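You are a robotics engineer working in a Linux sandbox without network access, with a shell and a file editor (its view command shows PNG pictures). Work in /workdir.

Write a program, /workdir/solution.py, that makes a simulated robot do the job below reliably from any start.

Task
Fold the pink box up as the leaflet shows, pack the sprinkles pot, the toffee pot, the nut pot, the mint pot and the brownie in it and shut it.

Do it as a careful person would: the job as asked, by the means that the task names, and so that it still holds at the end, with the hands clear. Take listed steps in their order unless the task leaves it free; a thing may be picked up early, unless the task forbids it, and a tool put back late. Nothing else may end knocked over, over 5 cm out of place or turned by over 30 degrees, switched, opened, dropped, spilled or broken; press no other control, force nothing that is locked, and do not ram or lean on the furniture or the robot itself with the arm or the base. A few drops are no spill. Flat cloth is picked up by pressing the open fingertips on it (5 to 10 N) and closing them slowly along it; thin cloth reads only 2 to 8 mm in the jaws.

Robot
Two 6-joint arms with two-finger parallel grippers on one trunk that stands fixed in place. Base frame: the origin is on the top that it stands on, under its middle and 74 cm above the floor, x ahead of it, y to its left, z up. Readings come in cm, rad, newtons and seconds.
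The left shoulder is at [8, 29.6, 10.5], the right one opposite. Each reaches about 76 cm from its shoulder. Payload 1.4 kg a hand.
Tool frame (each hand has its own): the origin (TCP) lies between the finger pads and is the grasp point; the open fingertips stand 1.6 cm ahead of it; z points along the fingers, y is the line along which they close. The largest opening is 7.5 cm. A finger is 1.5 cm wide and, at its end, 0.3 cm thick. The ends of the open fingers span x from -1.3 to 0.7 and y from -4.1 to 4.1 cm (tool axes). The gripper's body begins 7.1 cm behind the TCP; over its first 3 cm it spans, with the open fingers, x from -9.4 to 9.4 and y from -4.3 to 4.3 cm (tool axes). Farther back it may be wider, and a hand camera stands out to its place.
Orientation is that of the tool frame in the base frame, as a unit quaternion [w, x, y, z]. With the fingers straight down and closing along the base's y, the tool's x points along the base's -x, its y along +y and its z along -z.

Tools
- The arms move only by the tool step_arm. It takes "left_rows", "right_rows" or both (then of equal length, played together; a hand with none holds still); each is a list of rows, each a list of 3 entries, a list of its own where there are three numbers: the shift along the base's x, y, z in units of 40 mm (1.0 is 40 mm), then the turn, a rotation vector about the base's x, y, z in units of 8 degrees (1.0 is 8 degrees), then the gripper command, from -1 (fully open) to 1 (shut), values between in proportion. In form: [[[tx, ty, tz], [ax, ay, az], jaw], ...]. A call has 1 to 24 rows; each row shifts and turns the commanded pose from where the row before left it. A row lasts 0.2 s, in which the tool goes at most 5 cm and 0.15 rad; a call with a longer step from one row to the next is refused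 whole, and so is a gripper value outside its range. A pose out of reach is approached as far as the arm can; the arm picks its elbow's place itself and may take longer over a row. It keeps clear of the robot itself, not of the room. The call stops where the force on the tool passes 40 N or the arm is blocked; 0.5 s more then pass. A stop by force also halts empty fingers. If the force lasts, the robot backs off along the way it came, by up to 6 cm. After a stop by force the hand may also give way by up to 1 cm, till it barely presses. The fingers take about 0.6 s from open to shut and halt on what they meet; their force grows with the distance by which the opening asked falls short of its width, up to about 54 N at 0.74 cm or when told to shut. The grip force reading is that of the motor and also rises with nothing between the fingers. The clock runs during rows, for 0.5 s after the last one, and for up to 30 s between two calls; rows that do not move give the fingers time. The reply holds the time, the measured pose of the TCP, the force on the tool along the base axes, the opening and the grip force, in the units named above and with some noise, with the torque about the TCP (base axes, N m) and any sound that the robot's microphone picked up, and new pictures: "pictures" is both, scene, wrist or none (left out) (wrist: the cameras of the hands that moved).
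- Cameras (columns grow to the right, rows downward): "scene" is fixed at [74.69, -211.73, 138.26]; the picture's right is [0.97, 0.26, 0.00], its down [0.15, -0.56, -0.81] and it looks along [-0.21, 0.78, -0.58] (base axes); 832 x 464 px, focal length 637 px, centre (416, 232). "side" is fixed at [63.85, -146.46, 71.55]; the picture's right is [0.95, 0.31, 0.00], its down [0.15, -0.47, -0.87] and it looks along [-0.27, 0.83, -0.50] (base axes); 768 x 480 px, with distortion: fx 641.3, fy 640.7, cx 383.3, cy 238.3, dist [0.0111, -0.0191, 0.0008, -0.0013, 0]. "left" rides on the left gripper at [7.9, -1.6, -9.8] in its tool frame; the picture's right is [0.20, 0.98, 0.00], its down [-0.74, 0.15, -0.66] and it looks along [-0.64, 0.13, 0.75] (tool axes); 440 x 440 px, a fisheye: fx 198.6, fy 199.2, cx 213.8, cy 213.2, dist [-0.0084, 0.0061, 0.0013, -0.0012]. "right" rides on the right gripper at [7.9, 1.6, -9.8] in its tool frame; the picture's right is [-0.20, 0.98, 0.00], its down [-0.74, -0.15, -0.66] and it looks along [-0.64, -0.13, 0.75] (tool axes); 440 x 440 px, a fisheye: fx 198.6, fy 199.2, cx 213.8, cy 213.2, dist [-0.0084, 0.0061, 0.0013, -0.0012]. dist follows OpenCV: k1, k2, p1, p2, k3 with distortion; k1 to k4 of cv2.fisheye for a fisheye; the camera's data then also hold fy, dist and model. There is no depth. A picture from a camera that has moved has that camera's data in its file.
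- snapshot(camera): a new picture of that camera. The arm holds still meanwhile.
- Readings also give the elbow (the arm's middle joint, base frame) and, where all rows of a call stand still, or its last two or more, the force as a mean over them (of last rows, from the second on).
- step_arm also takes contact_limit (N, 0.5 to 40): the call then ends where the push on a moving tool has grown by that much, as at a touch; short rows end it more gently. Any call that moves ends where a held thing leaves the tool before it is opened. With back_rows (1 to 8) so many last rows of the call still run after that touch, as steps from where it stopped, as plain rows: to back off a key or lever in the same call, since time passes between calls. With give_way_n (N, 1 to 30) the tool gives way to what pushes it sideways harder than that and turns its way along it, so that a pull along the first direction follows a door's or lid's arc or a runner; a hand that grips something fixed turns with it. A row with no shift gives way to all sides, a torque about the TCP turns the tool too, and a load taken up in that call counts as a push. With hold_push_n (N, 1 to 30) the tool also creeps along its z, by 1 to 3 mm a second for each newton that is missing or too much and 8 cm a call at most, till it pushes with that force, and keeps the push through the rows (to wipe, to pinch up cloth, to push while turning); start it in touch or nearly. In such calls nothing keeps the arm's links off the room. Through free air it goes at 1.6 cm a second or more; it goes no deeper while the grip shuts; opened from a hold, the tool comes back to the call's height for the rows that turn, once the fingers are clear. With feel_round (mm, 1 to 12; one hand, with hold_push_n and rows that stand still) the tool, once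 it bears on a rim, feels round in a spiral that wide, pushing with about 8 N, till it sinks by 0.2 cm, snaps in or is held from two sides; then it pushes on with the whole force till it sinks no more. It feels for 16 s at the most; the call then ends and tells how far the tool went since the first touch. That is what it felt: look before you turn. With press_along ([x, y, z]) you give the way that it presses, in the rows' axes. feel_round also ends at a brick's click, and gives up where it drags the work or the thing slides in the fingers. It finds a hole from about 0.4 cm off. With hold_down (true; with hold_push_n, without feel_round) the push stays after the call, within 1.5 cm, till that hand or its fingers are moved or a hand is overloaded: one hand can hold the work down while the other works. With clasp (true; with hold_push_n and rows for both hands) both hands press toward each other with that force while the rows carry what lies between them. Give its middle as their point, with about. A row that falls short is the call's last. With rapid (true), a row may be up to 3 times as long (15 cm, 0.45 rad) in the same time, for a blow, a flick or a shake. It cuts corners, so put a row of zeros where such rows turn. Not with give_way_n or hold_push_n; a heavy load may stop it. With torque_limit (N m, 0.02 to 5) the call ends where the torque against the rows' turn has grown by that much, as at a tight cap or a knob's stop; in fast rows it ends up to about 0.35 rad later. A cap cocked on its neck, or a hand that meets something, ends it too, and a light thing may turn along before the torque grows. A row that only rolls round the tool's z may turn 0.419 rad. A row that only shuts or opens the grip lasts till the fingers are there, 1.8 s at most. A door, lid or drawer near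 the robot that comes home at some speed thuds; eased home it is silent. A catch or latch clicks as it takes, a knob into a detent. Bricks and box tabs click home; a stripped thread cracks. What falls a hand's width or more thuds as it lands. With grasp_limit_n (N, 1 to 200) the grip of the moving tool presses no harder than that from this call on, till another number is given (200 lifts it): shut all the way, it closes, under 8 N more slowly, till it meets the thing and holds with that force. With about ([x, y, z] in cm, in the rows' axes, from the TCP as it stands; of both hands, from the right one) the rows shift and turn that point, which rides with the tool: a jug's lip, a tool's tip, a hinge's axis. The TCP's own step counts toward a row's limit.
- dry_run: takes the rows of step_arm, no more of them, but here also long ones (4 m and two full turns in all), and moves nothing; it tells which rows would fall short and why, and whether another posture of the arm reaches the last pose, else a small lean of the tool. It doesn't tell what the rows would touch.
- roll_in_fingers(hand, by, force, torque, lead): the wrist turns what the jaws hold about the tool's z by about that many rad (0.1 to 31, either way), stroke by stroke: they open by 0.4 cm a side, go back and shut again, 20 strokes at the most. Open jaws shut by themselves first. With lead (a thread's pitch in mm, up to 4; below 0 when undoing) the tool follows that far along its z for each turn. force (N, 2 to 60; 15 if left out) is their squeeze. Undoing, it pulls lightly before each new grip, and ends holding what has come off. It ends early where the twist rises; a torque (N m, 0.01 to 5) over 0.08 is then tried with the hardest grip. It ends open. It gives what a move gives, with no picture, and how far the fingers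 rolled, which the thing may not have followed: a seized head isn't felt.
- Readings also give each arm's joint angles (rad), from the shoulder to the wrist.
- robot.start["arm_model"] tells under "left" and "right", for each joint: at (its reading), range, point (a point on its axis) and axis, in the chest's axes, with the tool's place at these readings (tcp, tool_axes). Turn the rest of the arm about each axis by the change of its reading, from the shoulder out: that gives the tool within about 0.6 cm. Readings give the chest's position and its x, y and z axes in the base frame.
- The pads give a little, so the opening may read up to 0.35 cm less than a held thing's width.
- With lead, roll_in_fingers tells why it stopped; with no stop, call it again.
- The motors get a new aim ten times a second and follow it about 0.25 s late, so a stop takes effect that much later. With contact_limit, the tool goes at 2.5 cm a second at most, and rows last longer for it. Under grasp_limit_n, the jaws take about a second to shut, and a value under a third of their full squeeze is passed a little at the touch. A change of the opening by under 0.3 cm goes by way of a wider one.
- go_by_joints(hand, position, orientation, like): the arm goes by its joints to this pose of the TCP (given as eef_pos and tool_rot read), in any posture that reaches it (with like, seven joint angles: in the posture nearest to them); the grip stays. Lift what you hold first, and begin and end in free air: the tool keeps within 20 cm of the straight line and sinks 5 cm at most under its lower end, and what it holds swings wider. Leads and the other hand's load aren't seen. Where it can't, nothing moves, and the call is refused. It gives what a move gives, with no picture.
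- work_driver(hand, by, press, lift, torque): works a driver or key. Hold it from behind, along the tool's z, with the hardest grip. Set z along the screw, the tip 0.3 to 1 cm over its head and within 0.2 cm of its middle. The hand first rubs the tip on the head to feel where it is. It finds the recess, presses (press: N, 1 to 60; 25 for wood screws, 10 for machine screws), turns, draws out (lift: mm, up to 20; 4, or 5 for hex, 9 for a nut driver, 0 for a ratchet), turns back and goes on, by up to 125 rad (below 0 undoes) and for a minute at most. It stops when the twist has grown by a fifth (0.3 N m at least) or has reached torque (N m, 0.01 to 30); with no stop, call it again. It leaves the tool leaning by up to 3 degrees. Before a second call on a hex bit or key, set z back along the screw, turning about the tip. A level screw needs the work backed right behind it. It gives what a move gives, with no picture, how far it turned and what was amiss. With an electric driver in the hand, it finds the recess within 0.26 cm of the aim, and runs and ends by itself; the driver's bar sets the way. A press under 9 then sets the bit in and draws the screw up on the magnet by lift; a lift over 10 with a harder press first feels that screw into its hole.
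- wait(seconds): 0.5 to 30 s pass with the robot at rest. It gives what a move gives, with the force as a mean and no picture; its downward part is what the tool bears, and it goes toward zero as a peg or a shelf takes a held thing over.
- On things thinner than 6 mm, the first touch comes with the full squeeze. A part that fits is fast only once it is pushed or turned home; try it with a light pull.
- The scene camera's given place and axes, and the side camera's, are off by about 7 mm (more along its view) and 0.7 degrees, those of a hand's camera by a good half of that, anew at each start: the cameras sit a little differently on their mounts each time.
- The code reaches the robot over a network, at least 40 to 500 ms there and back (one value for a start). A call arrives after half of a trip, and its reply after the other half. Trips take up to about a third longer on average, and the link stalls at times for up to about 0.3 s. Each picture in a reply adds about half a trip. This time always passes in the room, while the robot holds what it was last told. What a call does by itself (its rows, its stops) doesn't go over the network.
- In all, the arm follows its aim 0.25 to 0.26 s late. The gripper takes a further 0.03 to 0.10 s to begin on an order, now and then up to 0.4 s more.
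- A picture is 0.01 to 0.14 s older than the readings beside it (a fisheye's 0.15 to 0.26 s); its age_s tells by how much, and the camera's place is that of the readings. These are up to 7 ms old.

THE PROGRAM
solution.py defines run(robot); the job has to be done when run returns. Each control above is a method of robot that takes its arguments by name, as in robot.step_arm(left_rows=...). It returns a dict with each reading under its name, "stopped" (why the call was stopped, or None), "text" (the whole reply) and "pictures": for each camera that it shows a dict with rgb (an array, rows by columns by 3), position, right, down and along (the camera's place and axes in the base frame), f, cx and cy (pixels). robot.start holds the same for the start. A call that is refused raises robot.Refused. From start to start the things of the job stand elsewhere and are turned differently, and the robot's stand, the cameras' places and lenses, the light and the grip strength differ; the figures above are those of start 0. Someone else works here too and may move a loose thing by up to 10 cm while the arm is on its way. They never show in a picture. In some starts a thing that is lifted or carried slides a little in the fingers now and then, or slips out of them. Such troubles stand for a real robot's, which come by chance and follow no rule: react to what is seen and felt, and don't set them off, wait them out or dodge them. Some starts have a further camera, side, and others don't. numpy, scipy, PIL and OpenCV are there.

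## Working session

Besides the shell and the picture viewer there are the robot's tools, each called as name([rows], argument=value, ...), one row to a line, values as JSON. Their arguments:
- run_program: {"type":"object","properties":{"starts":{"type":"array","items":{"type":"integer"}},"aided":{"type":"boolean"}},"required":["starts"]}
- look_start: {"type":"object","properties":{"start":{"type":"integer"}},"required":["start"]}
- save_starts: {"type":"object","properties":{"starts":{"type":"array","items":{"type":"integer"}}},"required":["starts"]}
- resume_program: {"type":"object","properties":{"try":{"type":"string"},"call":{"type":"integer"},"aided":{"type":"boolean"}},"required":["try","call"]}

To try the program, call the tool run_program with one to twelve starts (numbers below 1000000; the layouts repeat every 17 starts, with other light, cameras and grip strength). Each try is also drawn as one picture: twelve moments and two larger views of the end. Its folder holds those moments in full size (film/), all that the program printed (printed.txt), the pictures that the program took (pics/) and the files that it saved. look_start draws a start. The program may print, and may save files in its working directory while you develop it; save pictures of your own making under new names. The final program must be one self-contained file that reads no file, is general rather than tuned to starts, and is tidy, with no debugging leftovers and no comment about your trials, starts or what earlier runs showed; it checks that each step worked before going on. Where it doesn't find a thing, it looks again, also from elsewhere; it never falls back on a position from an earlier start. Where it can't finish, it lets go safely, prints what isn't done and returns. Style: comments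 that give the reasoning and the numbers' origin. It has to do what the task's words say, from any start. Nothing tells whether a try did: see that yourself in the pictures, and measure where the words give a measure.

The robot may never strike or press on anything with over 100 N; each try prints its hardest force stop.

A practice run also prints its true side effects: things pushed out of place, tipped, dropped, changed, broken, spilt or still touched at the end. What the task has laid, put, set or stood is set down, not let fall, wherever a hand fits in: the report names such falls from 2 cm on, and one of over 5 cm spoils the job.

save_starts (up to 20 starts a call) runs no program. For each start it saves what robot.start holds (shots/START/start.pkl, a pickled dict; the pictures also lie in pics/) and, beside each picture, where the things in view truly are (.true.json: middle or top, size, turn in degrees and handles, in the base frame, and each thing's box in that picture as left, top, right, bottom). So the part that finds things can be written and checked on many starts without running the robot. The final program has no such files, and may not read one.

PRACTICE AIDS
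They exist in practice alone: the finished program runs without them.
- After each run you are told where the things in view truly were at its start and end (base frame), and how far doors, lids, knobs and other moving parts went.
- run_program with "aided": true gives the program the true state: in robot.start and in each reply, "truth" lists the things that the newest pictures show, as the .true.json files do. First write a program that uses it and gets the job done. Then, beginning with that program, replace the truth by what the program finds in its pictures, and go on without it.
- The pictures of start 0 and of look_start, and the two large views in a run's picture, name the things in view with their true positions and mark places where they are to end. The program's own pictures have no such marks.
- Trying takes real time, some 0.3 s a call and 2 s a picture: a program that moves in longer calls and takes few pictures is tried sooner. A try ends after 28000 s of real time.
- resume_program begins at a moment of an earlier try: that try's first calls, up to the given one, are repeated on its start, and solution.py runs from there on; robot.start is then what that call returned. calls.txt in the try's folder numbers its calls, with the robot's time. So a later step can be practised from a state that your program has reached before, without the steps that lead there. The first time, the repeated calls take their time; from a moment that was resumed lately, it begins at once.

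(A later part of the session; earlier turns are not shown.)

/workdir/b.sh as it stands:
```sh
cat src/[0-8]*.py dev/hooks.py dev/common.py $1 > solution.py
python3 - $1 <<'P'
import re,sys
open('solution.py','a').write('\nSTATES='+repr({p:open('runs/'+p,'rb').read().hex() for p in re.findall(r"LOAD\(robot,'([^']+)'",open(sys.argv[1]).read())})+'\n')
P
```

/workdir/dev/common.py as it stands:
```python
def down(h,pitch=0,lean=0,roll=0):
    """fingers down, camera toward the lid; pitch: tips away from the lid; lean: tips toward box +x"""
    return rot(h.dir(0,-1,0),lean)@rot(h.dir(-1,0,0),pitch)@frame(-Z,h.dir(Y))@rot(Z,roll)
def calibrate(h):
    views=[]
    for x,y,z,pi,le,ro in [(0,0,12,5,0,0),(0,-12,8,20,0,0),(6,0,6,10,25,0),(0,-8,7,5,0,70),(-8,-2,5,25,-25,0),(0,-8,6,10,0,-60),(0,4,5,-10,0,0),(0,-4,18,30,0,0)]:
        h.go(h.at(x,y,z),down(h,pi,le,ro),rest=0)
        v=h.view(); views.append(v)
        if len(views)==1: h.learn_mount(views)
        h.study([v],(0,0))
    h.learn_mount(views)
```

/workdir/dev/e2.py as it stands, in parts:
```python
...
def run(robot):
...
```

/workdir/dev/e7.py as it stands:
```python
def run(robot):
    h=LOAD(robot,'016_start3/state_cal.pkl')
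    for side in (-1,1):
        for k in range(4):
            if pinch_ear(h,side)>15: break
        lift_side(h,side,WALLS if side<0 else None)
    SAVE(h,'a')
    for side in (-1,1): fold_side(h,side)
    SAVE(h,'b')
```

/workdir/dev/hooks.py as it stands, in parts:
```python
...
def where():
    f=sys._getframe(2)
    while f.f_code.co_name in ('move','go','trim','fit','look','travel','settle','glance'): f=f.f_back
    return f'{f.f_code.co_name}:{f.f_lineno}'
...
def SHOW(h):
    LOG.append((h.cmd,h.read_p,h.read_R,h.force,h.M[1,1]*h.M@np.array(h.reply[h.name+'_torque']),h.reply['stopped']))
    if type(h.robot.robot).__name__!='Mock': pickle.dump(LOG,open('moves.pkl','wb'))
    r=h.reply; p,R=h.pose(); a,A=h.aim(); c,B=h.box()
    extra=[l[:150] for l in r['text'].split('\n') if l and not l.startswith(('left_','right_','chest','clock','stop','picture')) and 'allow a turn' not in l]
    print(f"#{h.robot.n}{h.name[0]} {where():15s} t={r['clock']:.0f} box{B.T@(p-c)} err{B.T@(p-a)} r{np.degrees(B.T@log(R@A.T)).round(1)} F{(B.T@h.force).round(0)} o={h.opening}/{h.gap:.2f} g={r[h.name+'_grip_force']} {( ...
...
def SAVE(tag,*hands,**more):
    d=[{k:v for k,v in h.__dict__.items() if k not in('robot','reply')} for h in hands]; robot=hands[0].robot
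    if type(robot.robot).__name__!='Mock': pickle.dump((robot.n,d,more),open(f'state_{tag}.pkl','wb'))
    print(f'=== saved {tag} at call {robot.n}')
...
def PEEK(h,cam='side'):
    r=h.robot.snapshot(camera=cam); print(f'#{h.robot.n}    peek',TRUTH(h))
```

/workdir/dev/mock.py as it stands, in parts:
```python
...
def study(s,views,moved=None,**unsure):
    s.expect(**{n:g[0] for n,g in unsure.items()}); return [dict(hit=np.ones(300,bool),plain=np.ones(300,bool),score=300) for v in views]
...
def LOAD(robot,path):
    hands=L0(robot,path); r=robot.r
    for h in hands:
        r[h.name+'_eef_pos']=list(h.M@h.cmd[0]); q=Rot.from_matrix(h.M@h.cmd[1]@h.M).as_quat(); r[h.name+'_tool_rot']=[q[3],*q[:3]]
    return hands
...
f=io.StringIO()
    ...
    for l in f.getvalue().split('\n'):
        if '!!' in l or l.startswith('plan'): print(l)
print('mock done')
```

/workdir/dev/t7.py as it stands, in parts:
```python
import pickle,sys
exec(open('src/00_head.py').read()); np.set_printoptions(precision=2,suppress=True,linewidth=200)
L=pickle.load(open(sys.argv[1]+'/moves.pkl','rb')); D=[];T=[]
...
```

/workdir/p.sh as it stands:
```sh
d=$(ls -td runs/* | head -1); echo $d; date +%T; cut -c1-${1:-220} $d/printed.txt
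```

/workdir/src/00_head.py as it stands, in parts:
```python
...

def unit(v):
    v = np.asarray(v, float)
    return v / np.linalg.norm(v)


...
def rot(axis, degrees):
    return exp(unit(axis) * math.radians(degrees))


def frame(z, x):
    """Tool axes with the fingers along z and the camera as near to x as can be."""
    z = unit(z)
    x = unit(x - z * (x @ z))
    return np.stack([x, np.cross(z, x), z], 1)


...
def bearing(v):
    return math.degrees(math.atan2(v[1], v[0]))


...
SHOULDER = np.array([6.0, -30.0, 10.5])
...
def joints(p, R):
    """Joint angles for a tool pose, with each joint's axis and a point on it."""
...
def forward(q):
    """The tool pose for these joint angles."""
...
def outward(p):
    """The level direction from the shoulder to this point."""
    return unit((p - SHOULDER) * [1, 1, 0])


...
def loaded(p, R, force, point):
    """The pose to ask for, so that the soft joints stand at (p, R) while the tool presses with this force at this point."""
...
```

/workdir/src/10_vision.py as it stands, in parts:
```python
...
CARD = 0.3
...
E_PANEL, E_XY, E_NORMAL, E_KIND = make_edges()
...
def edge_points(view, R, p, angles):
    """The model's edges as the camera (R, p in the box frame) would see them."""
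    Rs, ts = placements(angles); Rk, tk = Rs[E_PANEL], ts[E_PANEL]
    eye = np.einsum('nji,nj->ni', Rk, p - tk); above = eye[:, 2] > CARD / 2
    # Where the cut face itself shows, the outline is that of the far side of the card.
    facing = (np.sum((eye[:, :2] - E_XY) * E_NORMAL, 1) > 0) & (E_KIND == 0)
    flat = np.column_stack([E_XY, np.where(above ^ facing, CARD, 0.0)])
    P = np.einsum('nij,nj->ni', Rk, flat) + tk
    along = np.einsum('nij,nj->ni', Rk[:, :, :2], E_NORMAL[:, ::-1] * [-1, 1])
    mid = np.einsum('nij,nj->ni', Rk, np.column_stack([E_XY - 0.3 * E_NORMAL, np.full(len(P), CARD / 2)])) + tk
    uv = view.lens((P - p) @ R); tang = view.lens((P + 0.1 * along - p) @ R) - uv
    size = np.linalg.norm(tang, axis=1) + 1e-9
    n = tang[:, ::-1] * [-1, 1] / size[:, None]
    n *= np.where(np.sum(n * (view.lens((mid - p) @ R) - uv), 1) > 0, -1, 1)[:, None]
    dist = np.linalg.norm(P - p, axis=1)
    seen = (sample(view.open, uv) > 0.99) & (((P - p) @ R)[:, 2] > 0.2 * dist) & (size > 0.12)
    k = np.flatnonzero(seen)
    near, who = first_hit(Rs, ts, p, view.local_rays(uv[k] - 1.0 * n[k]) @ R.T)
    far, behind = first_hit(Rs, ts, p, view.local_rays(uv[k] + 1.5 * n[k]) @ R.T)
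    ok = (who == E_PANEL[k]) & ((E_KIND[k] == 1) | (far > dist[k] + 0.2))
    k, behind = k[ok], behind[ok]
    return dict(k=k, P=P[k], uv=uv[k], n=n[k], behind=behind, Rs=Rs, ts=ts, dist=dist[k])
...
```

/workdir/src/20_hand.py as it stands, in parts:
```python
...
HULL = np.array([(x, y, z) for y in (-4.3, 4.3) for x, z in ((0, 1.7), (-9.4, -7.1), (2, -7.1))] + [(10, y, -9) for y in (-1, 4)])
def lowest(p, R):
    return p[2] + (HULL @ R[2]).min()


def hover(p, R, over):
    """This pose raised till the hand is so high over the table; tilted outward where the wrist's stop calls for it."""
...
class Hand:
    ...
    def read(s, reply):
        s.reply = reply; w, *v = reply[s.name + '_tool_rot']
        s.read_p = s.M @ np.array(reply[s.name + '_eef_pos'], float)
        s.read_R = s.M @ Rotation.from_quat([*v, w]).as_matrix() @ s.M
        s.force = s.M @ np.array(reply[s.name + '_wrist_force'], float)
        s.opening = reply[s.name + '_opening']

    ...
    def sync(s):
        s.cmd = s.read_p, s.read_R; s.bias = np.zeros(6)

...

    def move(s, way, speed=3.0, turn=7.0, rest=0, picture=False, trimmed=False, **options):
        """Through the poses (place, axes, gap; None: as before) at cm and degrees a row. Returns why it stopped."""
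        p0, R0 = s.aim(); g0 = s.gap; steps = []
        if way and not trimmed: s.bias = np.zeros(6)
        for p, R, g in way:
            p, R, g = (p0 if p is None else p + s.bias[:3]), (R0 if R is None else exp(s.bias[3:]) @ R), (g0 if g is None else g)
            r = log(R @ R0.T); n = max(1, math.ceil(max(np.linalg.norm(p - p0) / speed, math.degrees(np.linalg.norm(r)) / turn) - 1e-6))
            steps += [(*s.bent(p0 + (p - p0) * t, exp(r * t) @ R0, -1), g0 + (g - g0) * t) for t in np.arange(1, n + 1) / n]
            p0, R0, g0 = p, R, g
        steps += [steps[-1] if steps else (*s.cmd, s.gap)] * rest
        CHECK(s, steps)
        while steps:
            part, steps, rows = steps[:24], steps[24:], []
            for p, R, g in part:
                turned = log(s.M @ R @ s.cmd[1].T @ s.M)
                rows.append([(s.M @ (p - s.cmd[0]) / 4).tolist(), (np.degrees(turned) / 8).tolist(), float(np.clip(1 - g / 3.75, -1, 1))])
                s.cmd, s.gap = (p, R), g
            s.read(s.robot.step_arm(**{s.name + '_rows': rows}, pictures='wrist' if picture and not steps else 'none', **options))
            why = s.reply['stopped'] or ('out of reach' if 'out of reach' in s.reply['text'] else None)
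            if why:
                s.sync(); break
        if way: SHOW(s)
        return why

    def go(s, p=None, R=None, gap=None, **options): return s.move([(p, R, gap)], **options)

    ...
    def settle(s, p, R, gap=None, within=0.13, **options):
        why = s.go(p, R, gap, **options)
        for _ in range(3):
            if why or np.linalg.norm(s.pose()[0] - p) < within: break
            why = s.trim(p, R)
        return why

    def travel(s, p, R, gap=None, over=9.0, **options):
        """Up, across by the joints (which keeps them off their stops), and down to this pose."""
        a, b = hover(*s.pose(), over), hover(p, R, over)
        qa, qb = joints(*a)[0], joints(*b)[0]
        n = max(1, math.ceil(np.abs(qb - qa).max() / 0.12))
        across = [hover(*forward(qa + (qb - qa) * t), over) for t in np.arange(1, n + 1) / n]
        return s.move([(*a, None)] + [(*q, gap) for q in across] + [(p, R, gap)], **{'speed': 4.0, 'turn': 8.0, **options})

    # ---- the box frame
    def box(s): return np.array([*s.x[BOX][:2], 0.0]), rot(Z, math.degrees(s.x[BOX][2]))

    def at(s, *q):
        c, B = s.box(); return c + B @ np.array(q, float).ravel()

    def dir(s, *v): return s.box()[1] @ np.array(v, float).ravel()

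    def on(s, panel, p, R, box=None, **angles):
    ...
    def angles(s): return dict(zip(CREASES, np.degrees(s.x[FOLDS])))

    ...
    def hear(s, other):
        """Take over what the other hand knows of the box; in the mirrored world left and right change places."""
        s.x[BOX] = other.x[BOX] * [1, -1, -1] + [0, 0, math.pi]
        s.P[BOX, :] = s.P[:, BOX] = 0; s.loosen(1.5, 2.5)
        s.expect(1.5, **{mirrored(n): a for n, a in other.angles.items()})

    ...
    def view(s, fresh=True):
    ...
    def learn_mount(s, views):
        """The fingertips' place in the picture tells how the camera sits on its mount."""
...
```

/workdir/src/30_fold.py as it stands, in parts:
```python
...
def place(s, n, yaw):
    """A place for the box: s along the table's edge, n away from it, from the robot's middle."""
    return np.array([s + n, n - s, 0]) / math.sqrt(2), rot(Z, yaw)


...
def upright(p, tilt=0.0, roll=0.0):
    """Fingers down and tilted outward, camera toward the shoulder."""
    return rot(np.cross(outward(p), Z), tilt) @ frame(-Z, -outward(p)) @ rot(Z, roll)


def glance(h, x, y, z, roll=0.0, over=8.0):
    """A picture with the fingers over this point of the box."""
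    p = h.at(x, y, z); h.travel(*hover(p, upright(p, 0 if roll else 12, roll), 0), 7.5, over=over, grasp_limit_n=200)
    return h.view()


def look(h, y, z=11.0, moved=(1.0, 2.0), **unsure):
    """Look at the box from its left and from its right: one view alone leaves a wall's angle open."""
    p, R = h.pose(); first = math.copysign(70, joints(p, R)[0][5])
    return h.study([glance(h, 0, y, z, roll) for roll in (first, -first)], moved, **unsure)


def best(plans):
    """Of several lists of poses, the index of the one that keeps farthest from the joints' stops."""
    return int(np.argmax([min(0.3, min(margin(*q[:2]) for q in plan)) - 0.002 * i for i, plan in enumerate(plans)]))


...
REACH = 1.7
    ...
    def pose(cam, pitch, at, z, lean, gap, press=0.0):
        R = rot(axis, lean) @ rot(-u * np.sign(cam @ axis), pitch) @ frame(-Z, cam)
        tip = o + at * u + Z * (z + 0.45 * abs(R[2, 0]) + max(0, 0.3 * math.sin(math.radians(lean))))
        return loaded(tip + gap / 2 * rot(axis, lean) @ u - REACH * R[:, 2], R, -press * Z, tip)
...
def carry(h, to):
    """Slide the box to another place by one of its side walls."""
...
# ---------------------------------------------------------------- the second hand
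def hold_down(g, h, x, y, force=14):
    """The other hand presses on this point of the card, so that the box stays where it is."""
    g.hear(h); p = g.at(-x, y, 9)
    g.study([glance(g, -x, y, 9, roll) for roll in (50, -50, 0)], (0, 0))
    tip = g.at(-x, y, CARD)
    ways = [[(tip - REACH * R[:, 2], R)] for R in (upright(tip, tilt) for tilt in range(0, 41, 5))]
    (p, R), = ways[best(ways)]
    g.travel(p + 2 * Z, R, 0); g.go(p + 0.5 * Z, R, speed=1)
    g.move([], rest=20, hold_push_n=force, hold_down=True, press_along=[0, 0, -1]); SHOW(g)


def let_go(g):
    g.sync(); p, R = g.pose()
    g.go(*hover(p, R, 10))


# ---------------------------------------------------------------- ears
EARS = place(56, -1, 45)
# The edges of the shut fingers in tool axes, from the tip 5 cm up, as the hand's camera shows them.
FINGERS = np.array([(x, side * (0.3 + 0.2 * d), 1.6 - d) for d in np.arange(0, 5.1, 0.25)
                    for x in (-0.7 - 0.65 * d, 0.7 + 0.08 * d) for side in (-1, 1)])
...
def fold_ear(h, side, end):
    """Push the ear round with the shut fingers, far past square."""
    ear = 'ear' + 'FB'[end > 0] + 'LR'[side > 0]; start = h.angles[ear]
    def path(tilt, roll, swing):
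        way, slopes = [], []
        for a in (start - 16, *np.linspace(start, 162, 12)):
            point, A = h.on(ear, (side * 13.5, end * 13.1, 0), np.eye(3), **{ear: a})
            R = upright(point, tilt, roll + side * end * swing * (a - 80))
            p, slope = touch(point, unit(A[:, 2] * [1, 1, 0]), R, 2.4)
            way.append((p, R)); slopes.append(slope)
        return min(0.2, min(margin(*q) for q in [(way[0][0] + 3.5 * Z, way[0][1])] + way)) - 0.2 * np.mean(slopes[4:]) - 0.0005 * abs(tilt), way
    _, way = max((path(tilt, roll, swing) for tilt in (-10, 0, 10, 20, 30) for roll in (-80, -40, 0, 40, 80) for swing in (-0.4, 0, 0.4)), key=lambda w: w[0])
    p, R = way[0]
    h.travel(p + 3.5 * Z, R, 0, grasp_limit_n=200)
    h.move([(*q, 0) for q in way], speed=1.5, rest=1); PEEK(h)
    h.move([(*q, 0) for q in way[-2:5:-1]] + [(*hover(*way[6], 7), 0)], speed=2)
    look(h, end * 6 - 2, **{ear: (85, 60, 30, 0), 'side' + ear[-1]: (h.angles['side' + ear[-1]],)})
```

View /workdir/m.png

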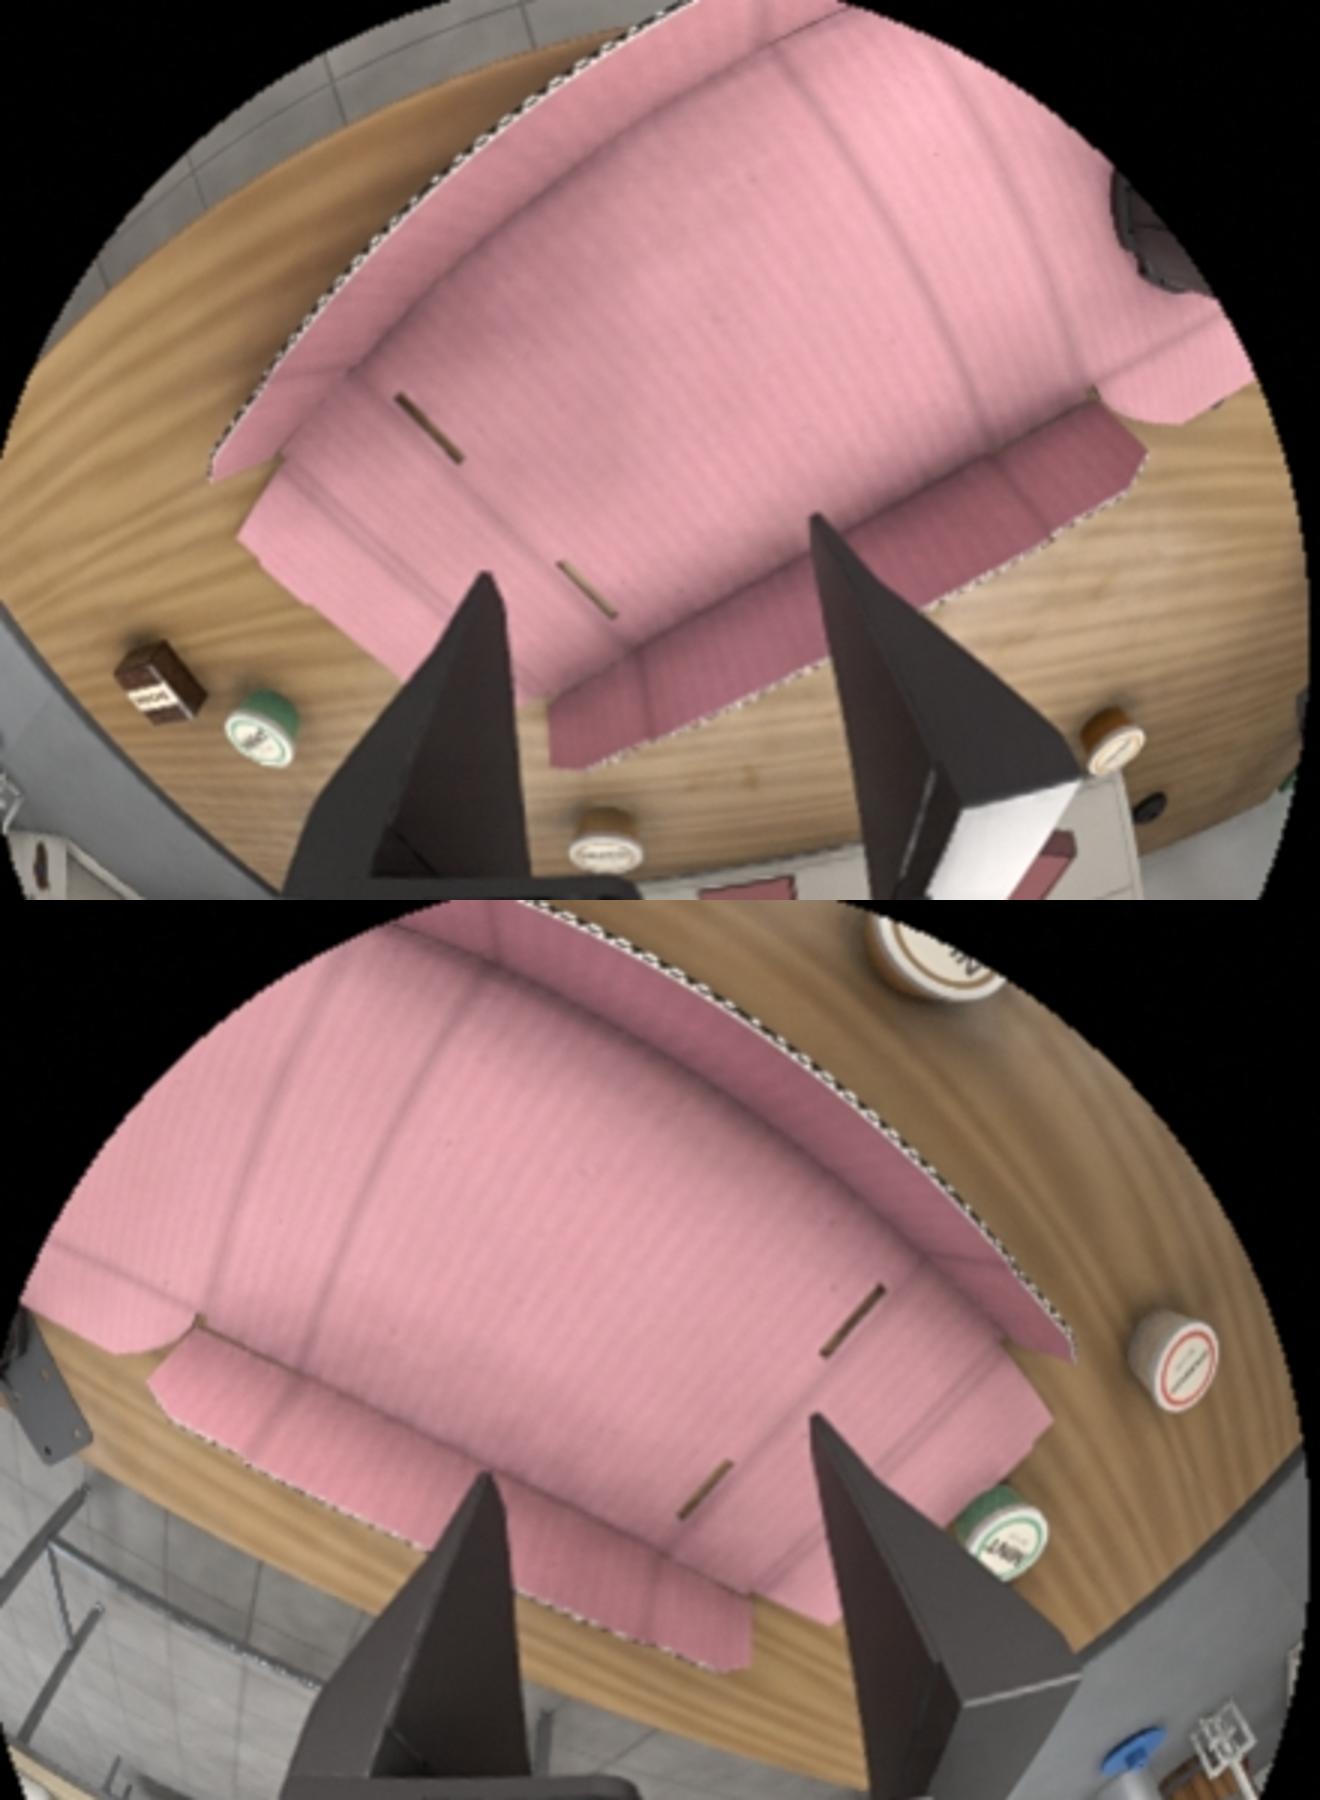

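```bash
cd /workdir && python3 - <<'E'
p='src/10_vision.py'; s=open(p).read()
s=s.replace('''    # Where the cut face itself shows, the outline is that of the far side of the card.
    facing = (np.sum((eye[:, :2] - E_XY) * E_NORMAL, 1) > 0) & (E_KIND == 0)''','''    # Where a cut along the flutes shows, the pink ends at the far face of the card; a cut across them is not pink.
    facing = (np.sum((eye[:, :2] - E_XY) * E_NORMAL, 1) > 0) & (E_KIND == 0) & (np.abs(E_NORMAL[:, 0]) < 0.7)''')
open(p,'w').write(s)
p='src/00_head.py'; s=open(p).read()
s=s.replace('''def unit(v):''','''class Stopped(Exception):
    """A move has not got to its end."""


def unit(v):''',1)
open(p,'w').write(s)
p='src/20_hand.py'; s=open(p).read()
s=s.replace("picture=False, trimmed=False, **options):","picture=False, trimmed=False, may_stop=False, **options):")
s=s.replace('''        if way: SHOW(s)
        return why''','''        if way or why: SHOW(s)
        if why and not may_stop: raise Stopped(why)
        return why''')
s=s.replace('''    # ---- the box frame''','''    def draw_in(s, toward=None):
        """Fold the arm to 25 cm from its shoulder, where it can swing past the leaflet; then swing it to this bearing."""
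        for b in [joints(*s.pose())[0][0]] + ([] if toward is None else [math.radians(toward)]):
            s.travel(*forward([b, -0.37, 1.94, 1.07, math.pi / 2, 0]), 7.5, grasp_limit_n=200)

    # ---- the box frame''')
open(p,'w').write(s)
p='src/30_fold.py'; s=open(p).read()
i=s.index("def hold_down"); j=s.index("# ---------------------------------------------------------------- ears")
s=s[:i]+'''def hold_down(g, h, x, y, force=14):
    """The other hand presses on this point of the card, so that the box stays where it is."""
    h.draw_in(-50); g.hear(h); g.draw_in(bearing(g.at(-x, y, 0) - SHOULDER))
    views = [g.view()]
    for back, z in ((8, 12), (0, 5)):
        p = g.at(-x, y, z); p -= back * outward(p)
        g.travel(*hover(p, upright(p, 20), 0), over=5); views.append(g.view())
    g.learn_mount(views); g.study(views, (0, 0))
    tip = g.at(-x, y, CARD)
    ways = [[(tip - REACH * R[:, 2], R)] for R in (upright(tip, tilt) for tilt in range(25, 41, 5))]
    (p, R), = ways[best(ways)]
    g.move([(p + 2 * Z, R, 0), (p + 0.5 * Z, R, 0)], speed=1.5)
    g.move([], rest=20, hold_push_n=force, hold_down=True, press_along=[0, 0, -1]); SHOW(g)


def let_go(g):
    g.sync(); g.draw_in(0)


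'''+s[j:]
s=s.replace("EARS = place(56, -1, 45)","EARS = place(54, -1, 45)")
open(p,'w').write(s)
p='dev/hooks.py'; s=open(p).read()
s=s.replace('''LOG=[]''','''    worst=99
    for p,R,g in steps:
        P=(np.vstack([HULL,[(4+a,b,-16.6) for a in(-4,4) for b in (-4,4)]])@R.T+p)@h.M; S,N=.707*(P[:,0]-P[:,1]),.707*(P[:,0]+P[:,1])
        worst=min(worst,np.max([17.5-S,S-62,P[:,2]-27,.89*(16.5+.085*(S-18)+.5*P[:,2]-N)],0).min())
    if worst<3: print('   !! leaflet',round(worst,1),h.name,where())
    if steps and min(lowest(p,R) for p,R,g in steps)<-1.5: print('   !! low',min(lowest(p,R) for p,R,g in steps),where())
LOG=[]''')
s=s.replace("'settle','glance')","'settle','glance','draw_in')")
open(p,'w').write(s)
p='dev/common.py'; s=open(p).read()
s+='''def run(robot):
    try: job(robot)
    except (Stopped,GiveUp) as e:
        import traceback; print('ABORT',repr(e)[:200],[f'{f.name}:{f.lineno}' for f in traceback.extract_tb(e.__traceback__)][1:])
'''
open(p,'w').write(s)
E
cat > dev/e8.py <<'E'
def job(robot):
    h,g=LOAD(robot,'033_start3/state_a.pkl')
    look(h,-2,sideL=(76,),sideR=(76,))
    hold_down(g,h,2,28); PEEK(h)
    SAVE('a',h,g)
    for side,end in ((-1,1),(1,1),(-1,-1),(1,-1)): fold_ear(h,side,end)
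    let_go(g)
    SAVE('b',h,g)
E
sed -i 's/look(h, end \* 6 - 2, \*\*{ear/look(h, end * 2 - 4, **{ear/' src/30_fold.py
sed -i "s/if '!!' in l or/if '!!' in l or 'ABORT' in l or/" dev/mock.py
sh b.sh dev/e8.py && python3 dev/mock.py 3
```

```text
mock done
```

resume_program(try="033_start3", call=119, aided=true)

```text
start 3: the program ran to its end; ended at 345 s after 52 calls; force stops 0; side effects: none; picture: runs/034_start3/film.png
truly, at the start (base frame, cm): pink box middle [28.0, -39.6, 0.2], turned 65.0 degrees; sprinkles pot middle [63.9, -45.2, 1.4], turned -133.0 degrees; pink box inside top [27.8, -39.6, 0.3], turned 65.0 degrees; toffee pot middle [25.9, -4.9, 1.4], turned -165.0 degrees; nut pot middle [50.9, -29.2, 1.4], turned 129.0 degrees; mint pot middle [53.1, -51.7, 1.4], turned 152.0 degrees; brownie middle [54.9, -60.0, 1.2], turned -46.0 degrees; pink box left side middle [23.2, -49.8, 0.2], turned to 0.0 degrees (shut 90.0, open 0.0); pink box left back ear middle [12.6, -44.8, 0.2], turned to 0.0 degrees (shut 90.0, open 0.0); black shaft seal middle [28.3, 15.6, 0.7], turned -43.0 degrees; pink box left front ear middle [33.8, -54.8, 0.2], turned to -0.0 degrees (shut 90.0, open 0.0); pink box back wall middle [17.4, -34.6, 0.2], turned to -0.0 degrees (shut 90.0, open 0.0); pink box left lid wing middle [2.6, -39.0, 0.2], turned to 0.0 degrees (shut 90.0, open 0.0); pink box front wall middle [38.6, -44.6, 0.2], turned to -0.0 degrees (shut 90.0, open 0.0); pink box lid middle [7.2, -29.9, 0.2], turned to 0.0 degrees (shut 90.0, open 0.0); pink box wall top middle [41.2, -45.9, 0.2], turned to -0.0 degrees (shut 90.0, open 0.0)
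truly, at the end (base frame, cm): pink box middle [38.1, -41.0, 0.2], turned 47.0 degrees; sprinkles pot middle [63.9, -45.2, 1.4], turned -133.0 degrees; pink box inside top [38.0, -40.9, 0.3], turned 47.0 degrees; toffee pot middle [25.9, -4.9, 1.4], turned -165.0 degrees; nut pot middle [50.9, -29.2, 1.4], turned 129.0 degrees; mint pot middle [55.3, -54.4, 1.4], turned 145.0 degrees; brownie middle [54.9, -60.2, 1.2], turned -46.0 degrees; pink box left front ear middle [39.8, -52.2, 3.7], turned to 88.8 degrees (shut 90.0, open 0.0); pink box right front ear middle [49.4, -42.2, 3.6], turned to 85.5 degrees (shut 90.0, open 0.0); pink box front wall middle [46.6, -49.0, 0.2], turned to 0.1 degrees (shut 90.0, open 0.0); pink box left side middle [31.5, -48.0, 2.5], turned to 66.3 degrees (shut 90.0, open 0.0); pink box right side middle [44.7, -34.0, 2.5], turned to 67.7 degrees (shut 90.0, open 0.0); pink box wall top middle [48.7, -51.0, 0.2], turned to 0.1 degrees (shut 90.0, open 0.0); pink box inner wall middle [50.8, -53.0, 0.2], turned to 0.8 degrees (shut 90.0, open 0.0); pink box left back ear middle [26.5, -39.8, 3.6], turned to 80.1 degrees (shut 90.0, open 0.0); pink box right back ear middle [36.1, -29.5, 3.6], turned to 79.9 degrees (shut 90.0, open 0.0)
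truly, parts that move: pink box left side turns from 90 (shut) to 0 (open) degrees: 0 at the start, 0 to 78.3 on the way, 66.3 at the end; pink box left back ear turns from 90 (shut) to 0 (open) degrees: 0 at the start, -1.1 to 154.7 on the way, 80.1 at the end; pink box left front ear turns from 90 (shut) to 0 (open) degrees: -0 at the start, -2.5 to 170.5 on the way, 88.8 at the end; pink box back wall turns from 90 (shut) to 0 (open) degrees: -0 at the start, -0.3 to 0.1 on the way, -0.1 at the end; pink box left lid wing turns from 90 (shut) to 0 (open) degrees: 0 at the start, 0 to 0.1 on the way, 0.1 at the end; pink box front wall turns from 90 (shut) to 0 (open) degrees: -0 at the start, -0 to 0.1 on the way, 0.1 at the end; pink box lid turns from 90 (shut) to 0 (open) degrees: 0 at the start, 0 to 0.2 on the way, 0 at the end; pink box wall top turns from 90 (shut) to 0 (open) degrees: -0 at the start, -0 to 0.2 on the way, 0.1 at the end
0.13] r[-0.5 -0.8  0.8] F[-1. -1. -1.] o=0.0/0.00 g=42.5  
#150r fold_ear:737    t=286 box[-0.05 -2.17 11.23] err[-0.05 -0.16  0.23] r[-0.9  0.2  0.9] F[-1.  1. -0.] o=7.47/7.50 g=0.0  
#152r fold_ear:737    t=292 box[-0.2  -1.94 11.08] err[-0.2   0.08  0.08] r[-0.   0.5  1.1] F[ 1. -3.  1.] o=7.47/7.50 g=0.0  
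#153    fit r 149/162+224/283 133/157+224/281 box[ 38.8 -40.3] 46.6 earBR=81~0.8 sideR=69~0.7 | T: BOX[37.9,-41.0,0.2] 46 tilt0 earBL=80 earBR=80 sideL=67 sideR=66
#154r fold_ear:734    t=300 box[-14.16 -11.56   7.1 ] err[-0.15  0.53  0.32] r[ 0.5  0.4 -0.5] F[ 2. -2.  1.] o=0.03/0.00 g=43.8  
#155r fold_ear:735    t=304 box[-8.15 -5.04  4.48] err[-0.04  0.08  0.08] r[-0.   0.1  0.7] F[ 1. -3.  0.] o=0.03/0.00 g=43.9  
#156    peek BOX[38.1,-41.0,0.2] 47 tilt0 earBL=80 earFL=170 sideL=66
#157r fold_ear:736    t=307 box[ -7.   -11.82   8.91] err[ 0.11 -0.25  0.21] r[-1.1 -0.3 -0.4] F[-1.  4. -1.] o=0.03/0.00 g=43.5  
#158r fold_ear:737    t=309 box[ 0.07 -6.16 10.99] err[ 0.06 -0.15 -0.01] r[-0.1 -0.2  0.8] F[ 2. -3.  2.] o=7.5/7.50 g=0.0  
#160r fold_ear:737    t=315 box[-0.03 -5.9  11.21] err[-0.03  0.11  0.2 ] r[-0.1 -0.1  1. ] F[ 1. -1.  1.] o=7.5/7.50 g=0.1  
#161    fit r 151/156+200/278 131/141+200/275 box[ 38.9 -40.4] 46.9 earFL=87~0.5 sideL=67~0.6 | T: BOX[38.1,-41.0,0.2] 47 tilt0 earFL=89 sideL=66 sideR=66
#162r fold_ear:734    t=321 box[ 13.84 -11.44   7.15] err[-0.23  0.31  0.34] r[0.1 0.2 0.7] F[-3.  5. -2.] o=0.0/0.00 g=42.9  
#163r fold_ear:735    t=325 box[ 7.7  -4.65  4.33] err[-0.24  0.22 -0.06] r[ 0.6  0.6 -0.4] F[ 1. -3.  1.] o=0.0/0.00 g=43.8  
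#164    peek BOX[38.1,-41.0,0.2] 47 tilt0 earBR=80 earFR=164 sideR=68
#165r fold_ear:736    t=328 box[  6.95 -11.65   9.75] err[ 0.01 -0.21  0.33] r[-1.  -0.1  0.9] F[-2.  4. -1.] o=0.0/0.00 g=43.3  
#166r fold_ear:737    t=330 box[ 0.29 -5.95 10.98] err[ 0.28  0.07 -0.02] r[ 0.1 -0.5 -0.2] F[ 1. -4.  1.] o=7.5/7.50 g=0.0  
#168r fold_ear:737    t=336 box[ 0.04 -5.65 10.97] err[ 0.03  0.36 -0.04] r[ 0.4 -0.1 -0.9] F[ 1. -0. -1.] o=7.5/7.50 g=0.1  
#169    fit r 127/135+179/245 144/145+201/297 box[ 39.  -40.4] 47.2 earFR=85~0.5 sideR=70~0.8 | T: BOX[38.1,-41.0,0.2] 47 tilt0 earFL=89 earFR=86 sideL=66 sideR=68
#170l let_go:703      t=342 box[-15.48  50.11  16.94] err[ 0.33 -0.48 -0.99] r[-0.2 -0.2 -0.5] F[ 2. -2.  2.] o=7.5/7.50 g=0.0  
#171l let_go:703      t=345 box[-41.9   51.22  17.39] err[ 3.92 -2.76 -0.54] r[-7.  -6.7 15.1] F[ 31. -13.   5.] o=7.19/7.50 g=0.0  
=== saved b at call 171
```

```bash
cd /workdir; sh p.sh 230 | head -32; grep -c . runs/034_start3/calls.txt
```

```text
runs/034_start3
20:34:11
#120r job:827         t=212 box[ 0.1  -1.93 10.98] err[ 0.1   0.08 -0.02] r[ 0.5 -0.2 -0.3] F[ 1. -3.  0.] o=7.49/7.50 g=0.0  
#122r job:827         t=218 box[ 0.06 -1.87 11.07] err[0.06 0.15 0.07] r[ 0.3 -0.3  1.1] F[-2.  2. -2.] o=7.49/7.50 g=0.1  
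#123    fit r 146/153+212/276 108/127+211/301 box[ 38.6 -40.2] 46.6 sideL=79~0.5 sideR=77~0.5 | T: BOX[37.8,-40.8,0.2] 46 tilt0 earFL=-2 earFR=-3 sideL=75 sideR=75
#124r hold_down:689   t=223 box[-7.21  7.55 18.04] err[-0.07  0.23  0.07] r[ 0.6  0.3 -0.6] F[ 1. -1.  2.] o=7.49/7.50 g=0.1  
#125r hold_down:689   t=224 box[-17.85   6.5   18.12] err[-0.05  0.29  0.16] r[ 0.3  0.2 -0.7] F[-0.  0.  1.] o=7.49/7.50 g=0.2  
#126l hold_down:689   t=226 box[-41.76  51.23  17.76] err[ 0.32 -0.07 -0.19] r[-0.2 -1.1 -0.2] F[-0.  1. -0.] o=7.51/7.50 g=0.1  
#127l hold_down:689   t=229 box[-15.62  50.77  18.01] err[ 0.24 -0.1   0.06] r[-0.2 -0.5 -0.1] F[-0. -1.  0.] o=7.51/7.50 g=0.0  
#129l hold_down:693   t=232 box[-6.09 34.82 12.06] err[ 0.07 -0.04  0.06] r[-0.2 -0.6  0.5] F[-1.  2. -3.] o=7.51/7.50 g=0.0  
#131l hold_down:693   t=235 box[-2.21 28.41  5.16] err[-0.2   0.39  0.16] r[0.8 0.1 0.5] F[-1.  0.  1.] o=7.51/7.50 g=0.1  
#132    fit l 184/195+156/193 179/205+231/248 124/151+163/188 box[37.3 40.5] 134.3  | T: BOX[37.8,-40.8,0.2] 46 tilt0 earFL=-2 sideL=75
#133l hold_down:698   t=238 box[-3.07 29.24  2.22] err[-0.68  0.6  -0.09] r[1.5 1.7 0.2] F[-0. -2.  5.] o=0.01/0.00 g=43.6  
#134l hold_down:699   t=243 box[-2.74 28.81  1.92] err[-0.35  0.17 -0.39] r[-0.3  0.6  0.3] F[-2.  2. 14.] o=0.01/0.00 g=43.7  
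#135    peek BOX[37.9,-40.9,0.2] 46 tilt0 earFL=-2 sideL=75
=== saved a at call 135
#137r fold_ear:734    t=250 box[-13.52  13.3    7.35] err[-0.1   0.59  0.1 ] r[ 1.2 -0.1 -0.3] F[ 0. -1.  0.] o=0.0/0.00 g=43.8  
#138r fold_ear:735    t=255 box[-7.46  5.87  4.4 ] err[-0.1   0.29  0.09] r[ 0.4  0.  -0.2] F[ 0.  2. -0.] o=0.0/0.00 g=44.1  
#139    peek BOX[37.9,-40.9,0.2] 46 tilt0 earBL=155 sideL=67 sideR=75
#140r fold_ear:736    t=258 box[-5.61 10.68 10.16] err[ 0.29 -0.25  0.11] r[-0.6 -0.8  0.4] F[-0. -0. -1.] o=0.0/0.00 g=43.6  
#141r fold_ear:737    t=260 box[-0.07 -2.19 11.25] err[-0.08 -0.18  0.25] r[-0.9  0.1  0.8] F[-2.  4. -2.] o=7.49/7.50 g=0.2  
#143r fold_ear:737    t=266 box[-0.17 -1.95 11.1 ] err[-0.18  0.07  0.09] r[-0.   0.2  0.8] F[-1.  1. -1.] o=7.49/7.50 g=0.0  
#144    fit r 148/163+204/278 129/153+222/282 box[ 38.7 -40.3] 46.5 earBL=80~0.6 sideL=68~0.6 | T: BOX[37.9,-41.0,0.2] 46 tilt0 earBL=80 earFR=-3 sideL=67 sideR=75
#146r fold_ear:734    t=277 box[12.2  12.99  7.4 ] err[-0.43  0.39  0.21] r[ 0.9  0.7 -0.4] F[-1.  0.  0.] o=0.0/0.00 g=43.3  
#147r fold_ear:735    t=281 box[6.99 5.61 4.31] err[-0.58  0.33 -0.  ] r[ 0.8  0.9 -1. ] F[-2.  2.  0.] o=0.0/0.00 g=42.6  
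#148    peek BOX[37.9,-41.0,0.2] 46 tilt0 earBL=80 earBR=153 earFR=-3 sideR=67
#149r fold_ear:736    t=284 box[ 5.87 11.08 10.17] err[ 0.28 -0.2   0.13] r[-0.5 -0.8  0.8] F[-1. -1. -1.] o=0.0/0.00 g=42.5  
#150r fold_ear:737    t=286 box[-0.05 -2.17 11.23] err[-0.05 -0.16  0.23] r[-0.9  0.2  0.9] F[-1.  1. -0.] o=7.47/7.50 g=0.0  
#152r fold_ear:737    t=292 box[-0.2  -1.94 11.08] err[-0.2   0.08  0.08] r[-0.   0.5  1.1] F[ 1. -3.  1.] o=7.47/7.50 g=0.0  
#153    fit r 149/162+224/283 133/157+224/281 box[ 38.8 -40.3] 46.6 earBR=81~0.8 sideR=69~0.7 | T: BOX[37.9,-41.0,0.2] 46 tilt0 earBL=80 earBR=80 sideL=67 sideR=66
#154r fold_ear:734    t=300 box[-14.16 -11.56   7.1 ] err[-0.15  0.53  0.32] r[ 0.5  0.4 -0.5] F[ 2. -2.  1.] o=0.03/0.00 g=43.8  
#155r fold_ear:735    t=304 box[-8.15 -5.04  4.48] err[-0.04  0.08  0.08] r[-0.   0.1  0.7] F[ 1. -3.  0.] o=0.03/0.00 g=43.9  
171
```

View /workdir/runs/034_start3/film.png

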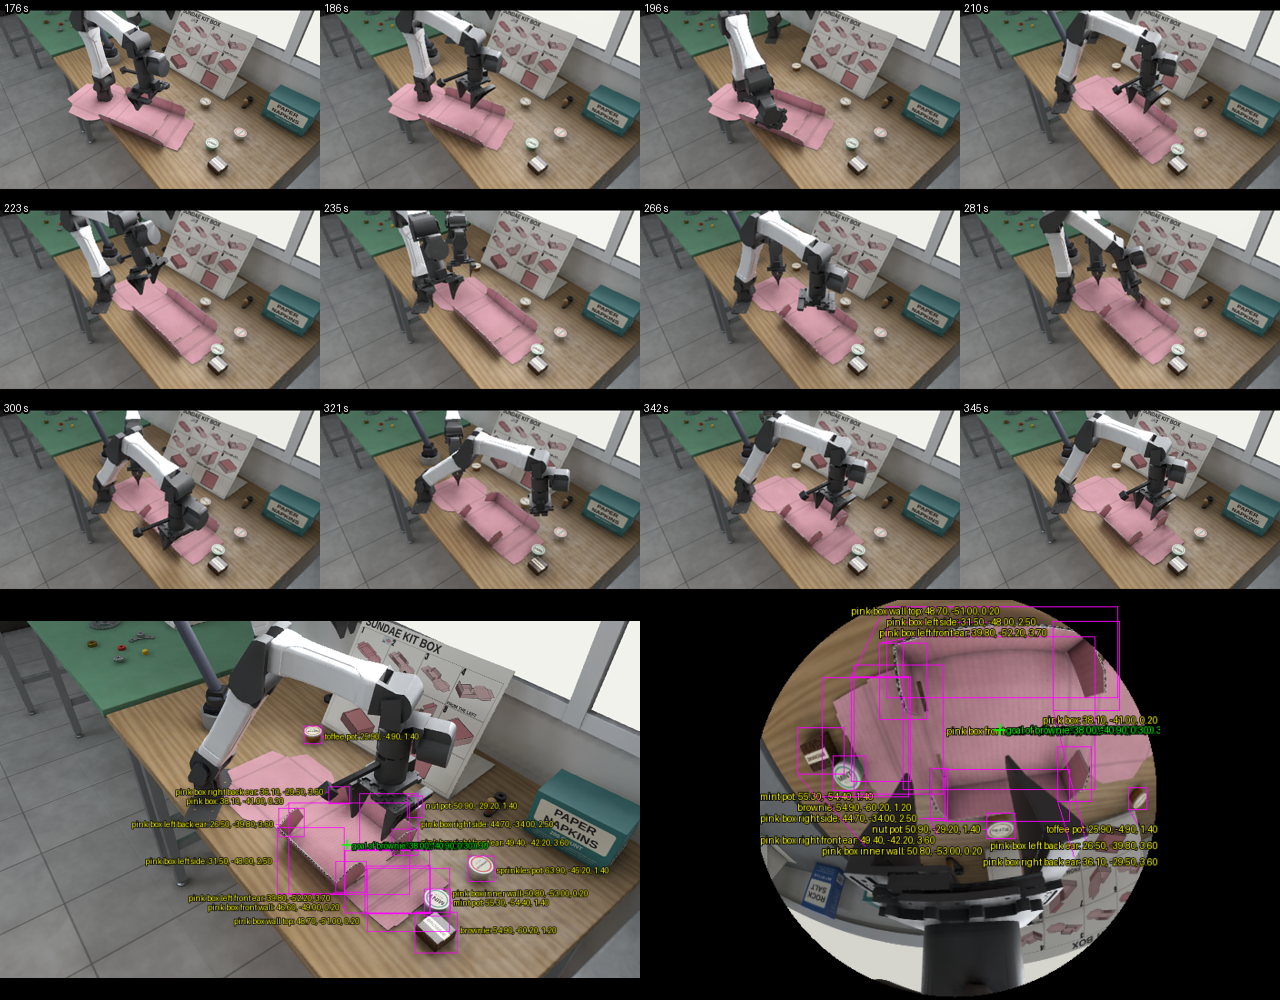

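```bash
cd /workdir
python3 - <<'E'
p='src/30_fold.py'; s=open(p).read()
s=s.replace("g.sync(); g.draw_in(0)","g.sync(); p, R = g.pose(); g.go(p + 7 * Z, R); g.draw_in()")
s+='''

# ---------------------------------------------------------------- the front wall
FRONT = place(41, -1, 42)


def across(h, y, z, gap, lean, pitch, push=(0.0, 0.0), lead=True):
    """Jaws along the box, with the tip of the leading (or trailing) pad at this place and pushing so hard (y, z)."""
    R = h.box()[1] @ rot(X, lean) @ rot(-Y, pitch) @ frame(-Z, -X); tip = h.at(-0.7, y, z)
    ahead = h.dir(rot(X, lean) @ Y)
    return (*loaded(tip + (-1 if lead else 1) * gap / 2 * ahead - REACH * R[:, 2], R, h.dir(0, *push), tip), gap)


def lift_front(h):
    """Press a pad against the edge of the inner wall, so that friction takes the edge up with it."""
    edge, length = -19.8, 10.65
    p, R, gap = across(h, edge - 1.0, 0.8, 4.5, 5, 0, lead=False)
    h.travel(p + Z, R, gap, over=8); h.settle(p, R)
    h.move([across(h, edge - 1.0, 0, 4.5, 5, 0, (0, -3), False)], speed=0.5, trimmed=True)
    h.move([across(h, edge - 0.2, 0, 3, 5, 0, (2, -3), False), across(h, edge, 0, 3, 6, 0, (8, -2), False)], speed=0.6, rest=1, trimmed=True); PEEK(h)
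    way = []
    for a in (3, 7, 12, 18, 25, 32, 40):
        c, s = math.cos(math.radians(a)), math.sin(math.radians(a))
        way.append(across(h, -9.15 - length * c, length * s, 3, 6 + a / 8, 0, (8 * c + 2 * s, 2 * c - 8 * s), False))
    h.move(way, speed=0.8, trimmed=True); PEEK(h)
    p, R = h.pose(); h.go(p + h.dir(0, -1.5, 1.5), R)
    h.study([glance(h, -2, -13, 11, 60)], front=(16, 0, 30), top=(0,), inner=(0,))


def roll_front(h):
    """Raise the front wall with the backs of the fingers, sweep the inner wall over, and squeeze the two together."""
    start = h.angles['front']; way = []
    for a in np.linspace(start, 90, 8):
        c, s = math.cos(math.radians(a)), math.sin(math.radians(a)); deep = min(2.0, 10.65 * s - 0.7)
        way.append(across(h, -9.75 - 10.65 * c, 10.65 * s - deep, 0, 20 - a / 5, 0, (2 + 2 * s, 1.5 * c)))
    for a, gap, lean in ((15, 0, 2), (30, 2, 4), (45, 4, 7), (60, 5, 10), (75, 5, 13), (90, 5, 15)):
        c, s = math.cos(math.radians(a)), math.sin(math.radians(a))
        way.append(across(h, -9.2 + 3.7 * s - 0.5 * c, 5.35 + 3.7 * c + 0.5 * s, gap, lean, 0, (2 + 4 * c, -5 * s)))
    p, R, _ = across(h, -20.8 - 10.65 * (math.cos(math.radians(start)) - 1), 1.0, 0, 16, 0)
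    h.travel(p, R, 0, over=9); h.move(way[:8], speed=1.2); PEEK(h)
    h.move(way[8:], speed=1.0); PEEK(h)
    way = [across(h, y, z, gap, lean, 0, (3, -down)) for y, z, gap, lean, down in (
        (-5.35, 5.0, 4.6, 14, 5), (-5.5, 4.2, 4.1, 11, 5), (-5.8, 3.5, 3.6, 8, 4), (-6.2, 2.9, 3.1, 5, 4), (-6.7, 2.5, 2.6, 3, 3),
        (-7.2, 2.2, 2.1, 1, 2), (-7.7, 2.1, 1.6, 0, 2))]
    for p, R, gap in way: h.go(p, R, gap, speed=2); PEEK(h)
    h.go(*across(h, -8.8, 2.1, 0, 0, 0, (2, -2)), rest=3, grasp_limit_n=35); PEEK(h)
    h.go(None, None, 3, grasp_limit_n=200); p, R = h.pose(); h.go(p + 6 * Z, R); PEEK(h)
'''
open(p,'w').write(s)
E
cat > dev/e9.py <<'E'
def job(robot):
    h,g=LOAD(robot,'034_start3/state_b.pkl'); h.robot.n=170; g.sync()
    carry(h,FRONT); look(h,-2,moved=(1.5,3),sideL=(68,),sideR=(68,))
    hold_down(g,h,-2,3,18); PEEK(h)
    h.study([glance(h,-2,-13,11,60)])
    SAVE('a',h,g)
    for k in range(3):
        lift_front(h)
        if h.angles['front']>8: break
    else: return
    SAVE('b',h,g)
    roll_front(h)
    SAVE('c',h,g)
E
sed -i 's/h.robot.n=170; g.sync()/h.robot.n=170; g.read(robot.start); g.sync()/' dev/e9.py
sh b.sh dev/e9.py && python3 dev/mock.py 3
```

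```text
   !! margin -0.05 row 12 of 13 lift_front:762 [-0.29  0.56  1.3   1.58  1.46 -1.03]
   !! margin -0.14 row 0 of 1 lift_front:763 [-0.31  0.62  1.15  1.68  1.46 -1.05]
   !! margin 0.01 row 21 of 22 roll_front:777 [-0.37  0.85  1.06  1.52  1.48 -1.15]
   !! margin -0.03 row 1 of 16 roll_front:777 [-0.36  0.85  1.07  1.57  1.46 -1.13]
mock done
```

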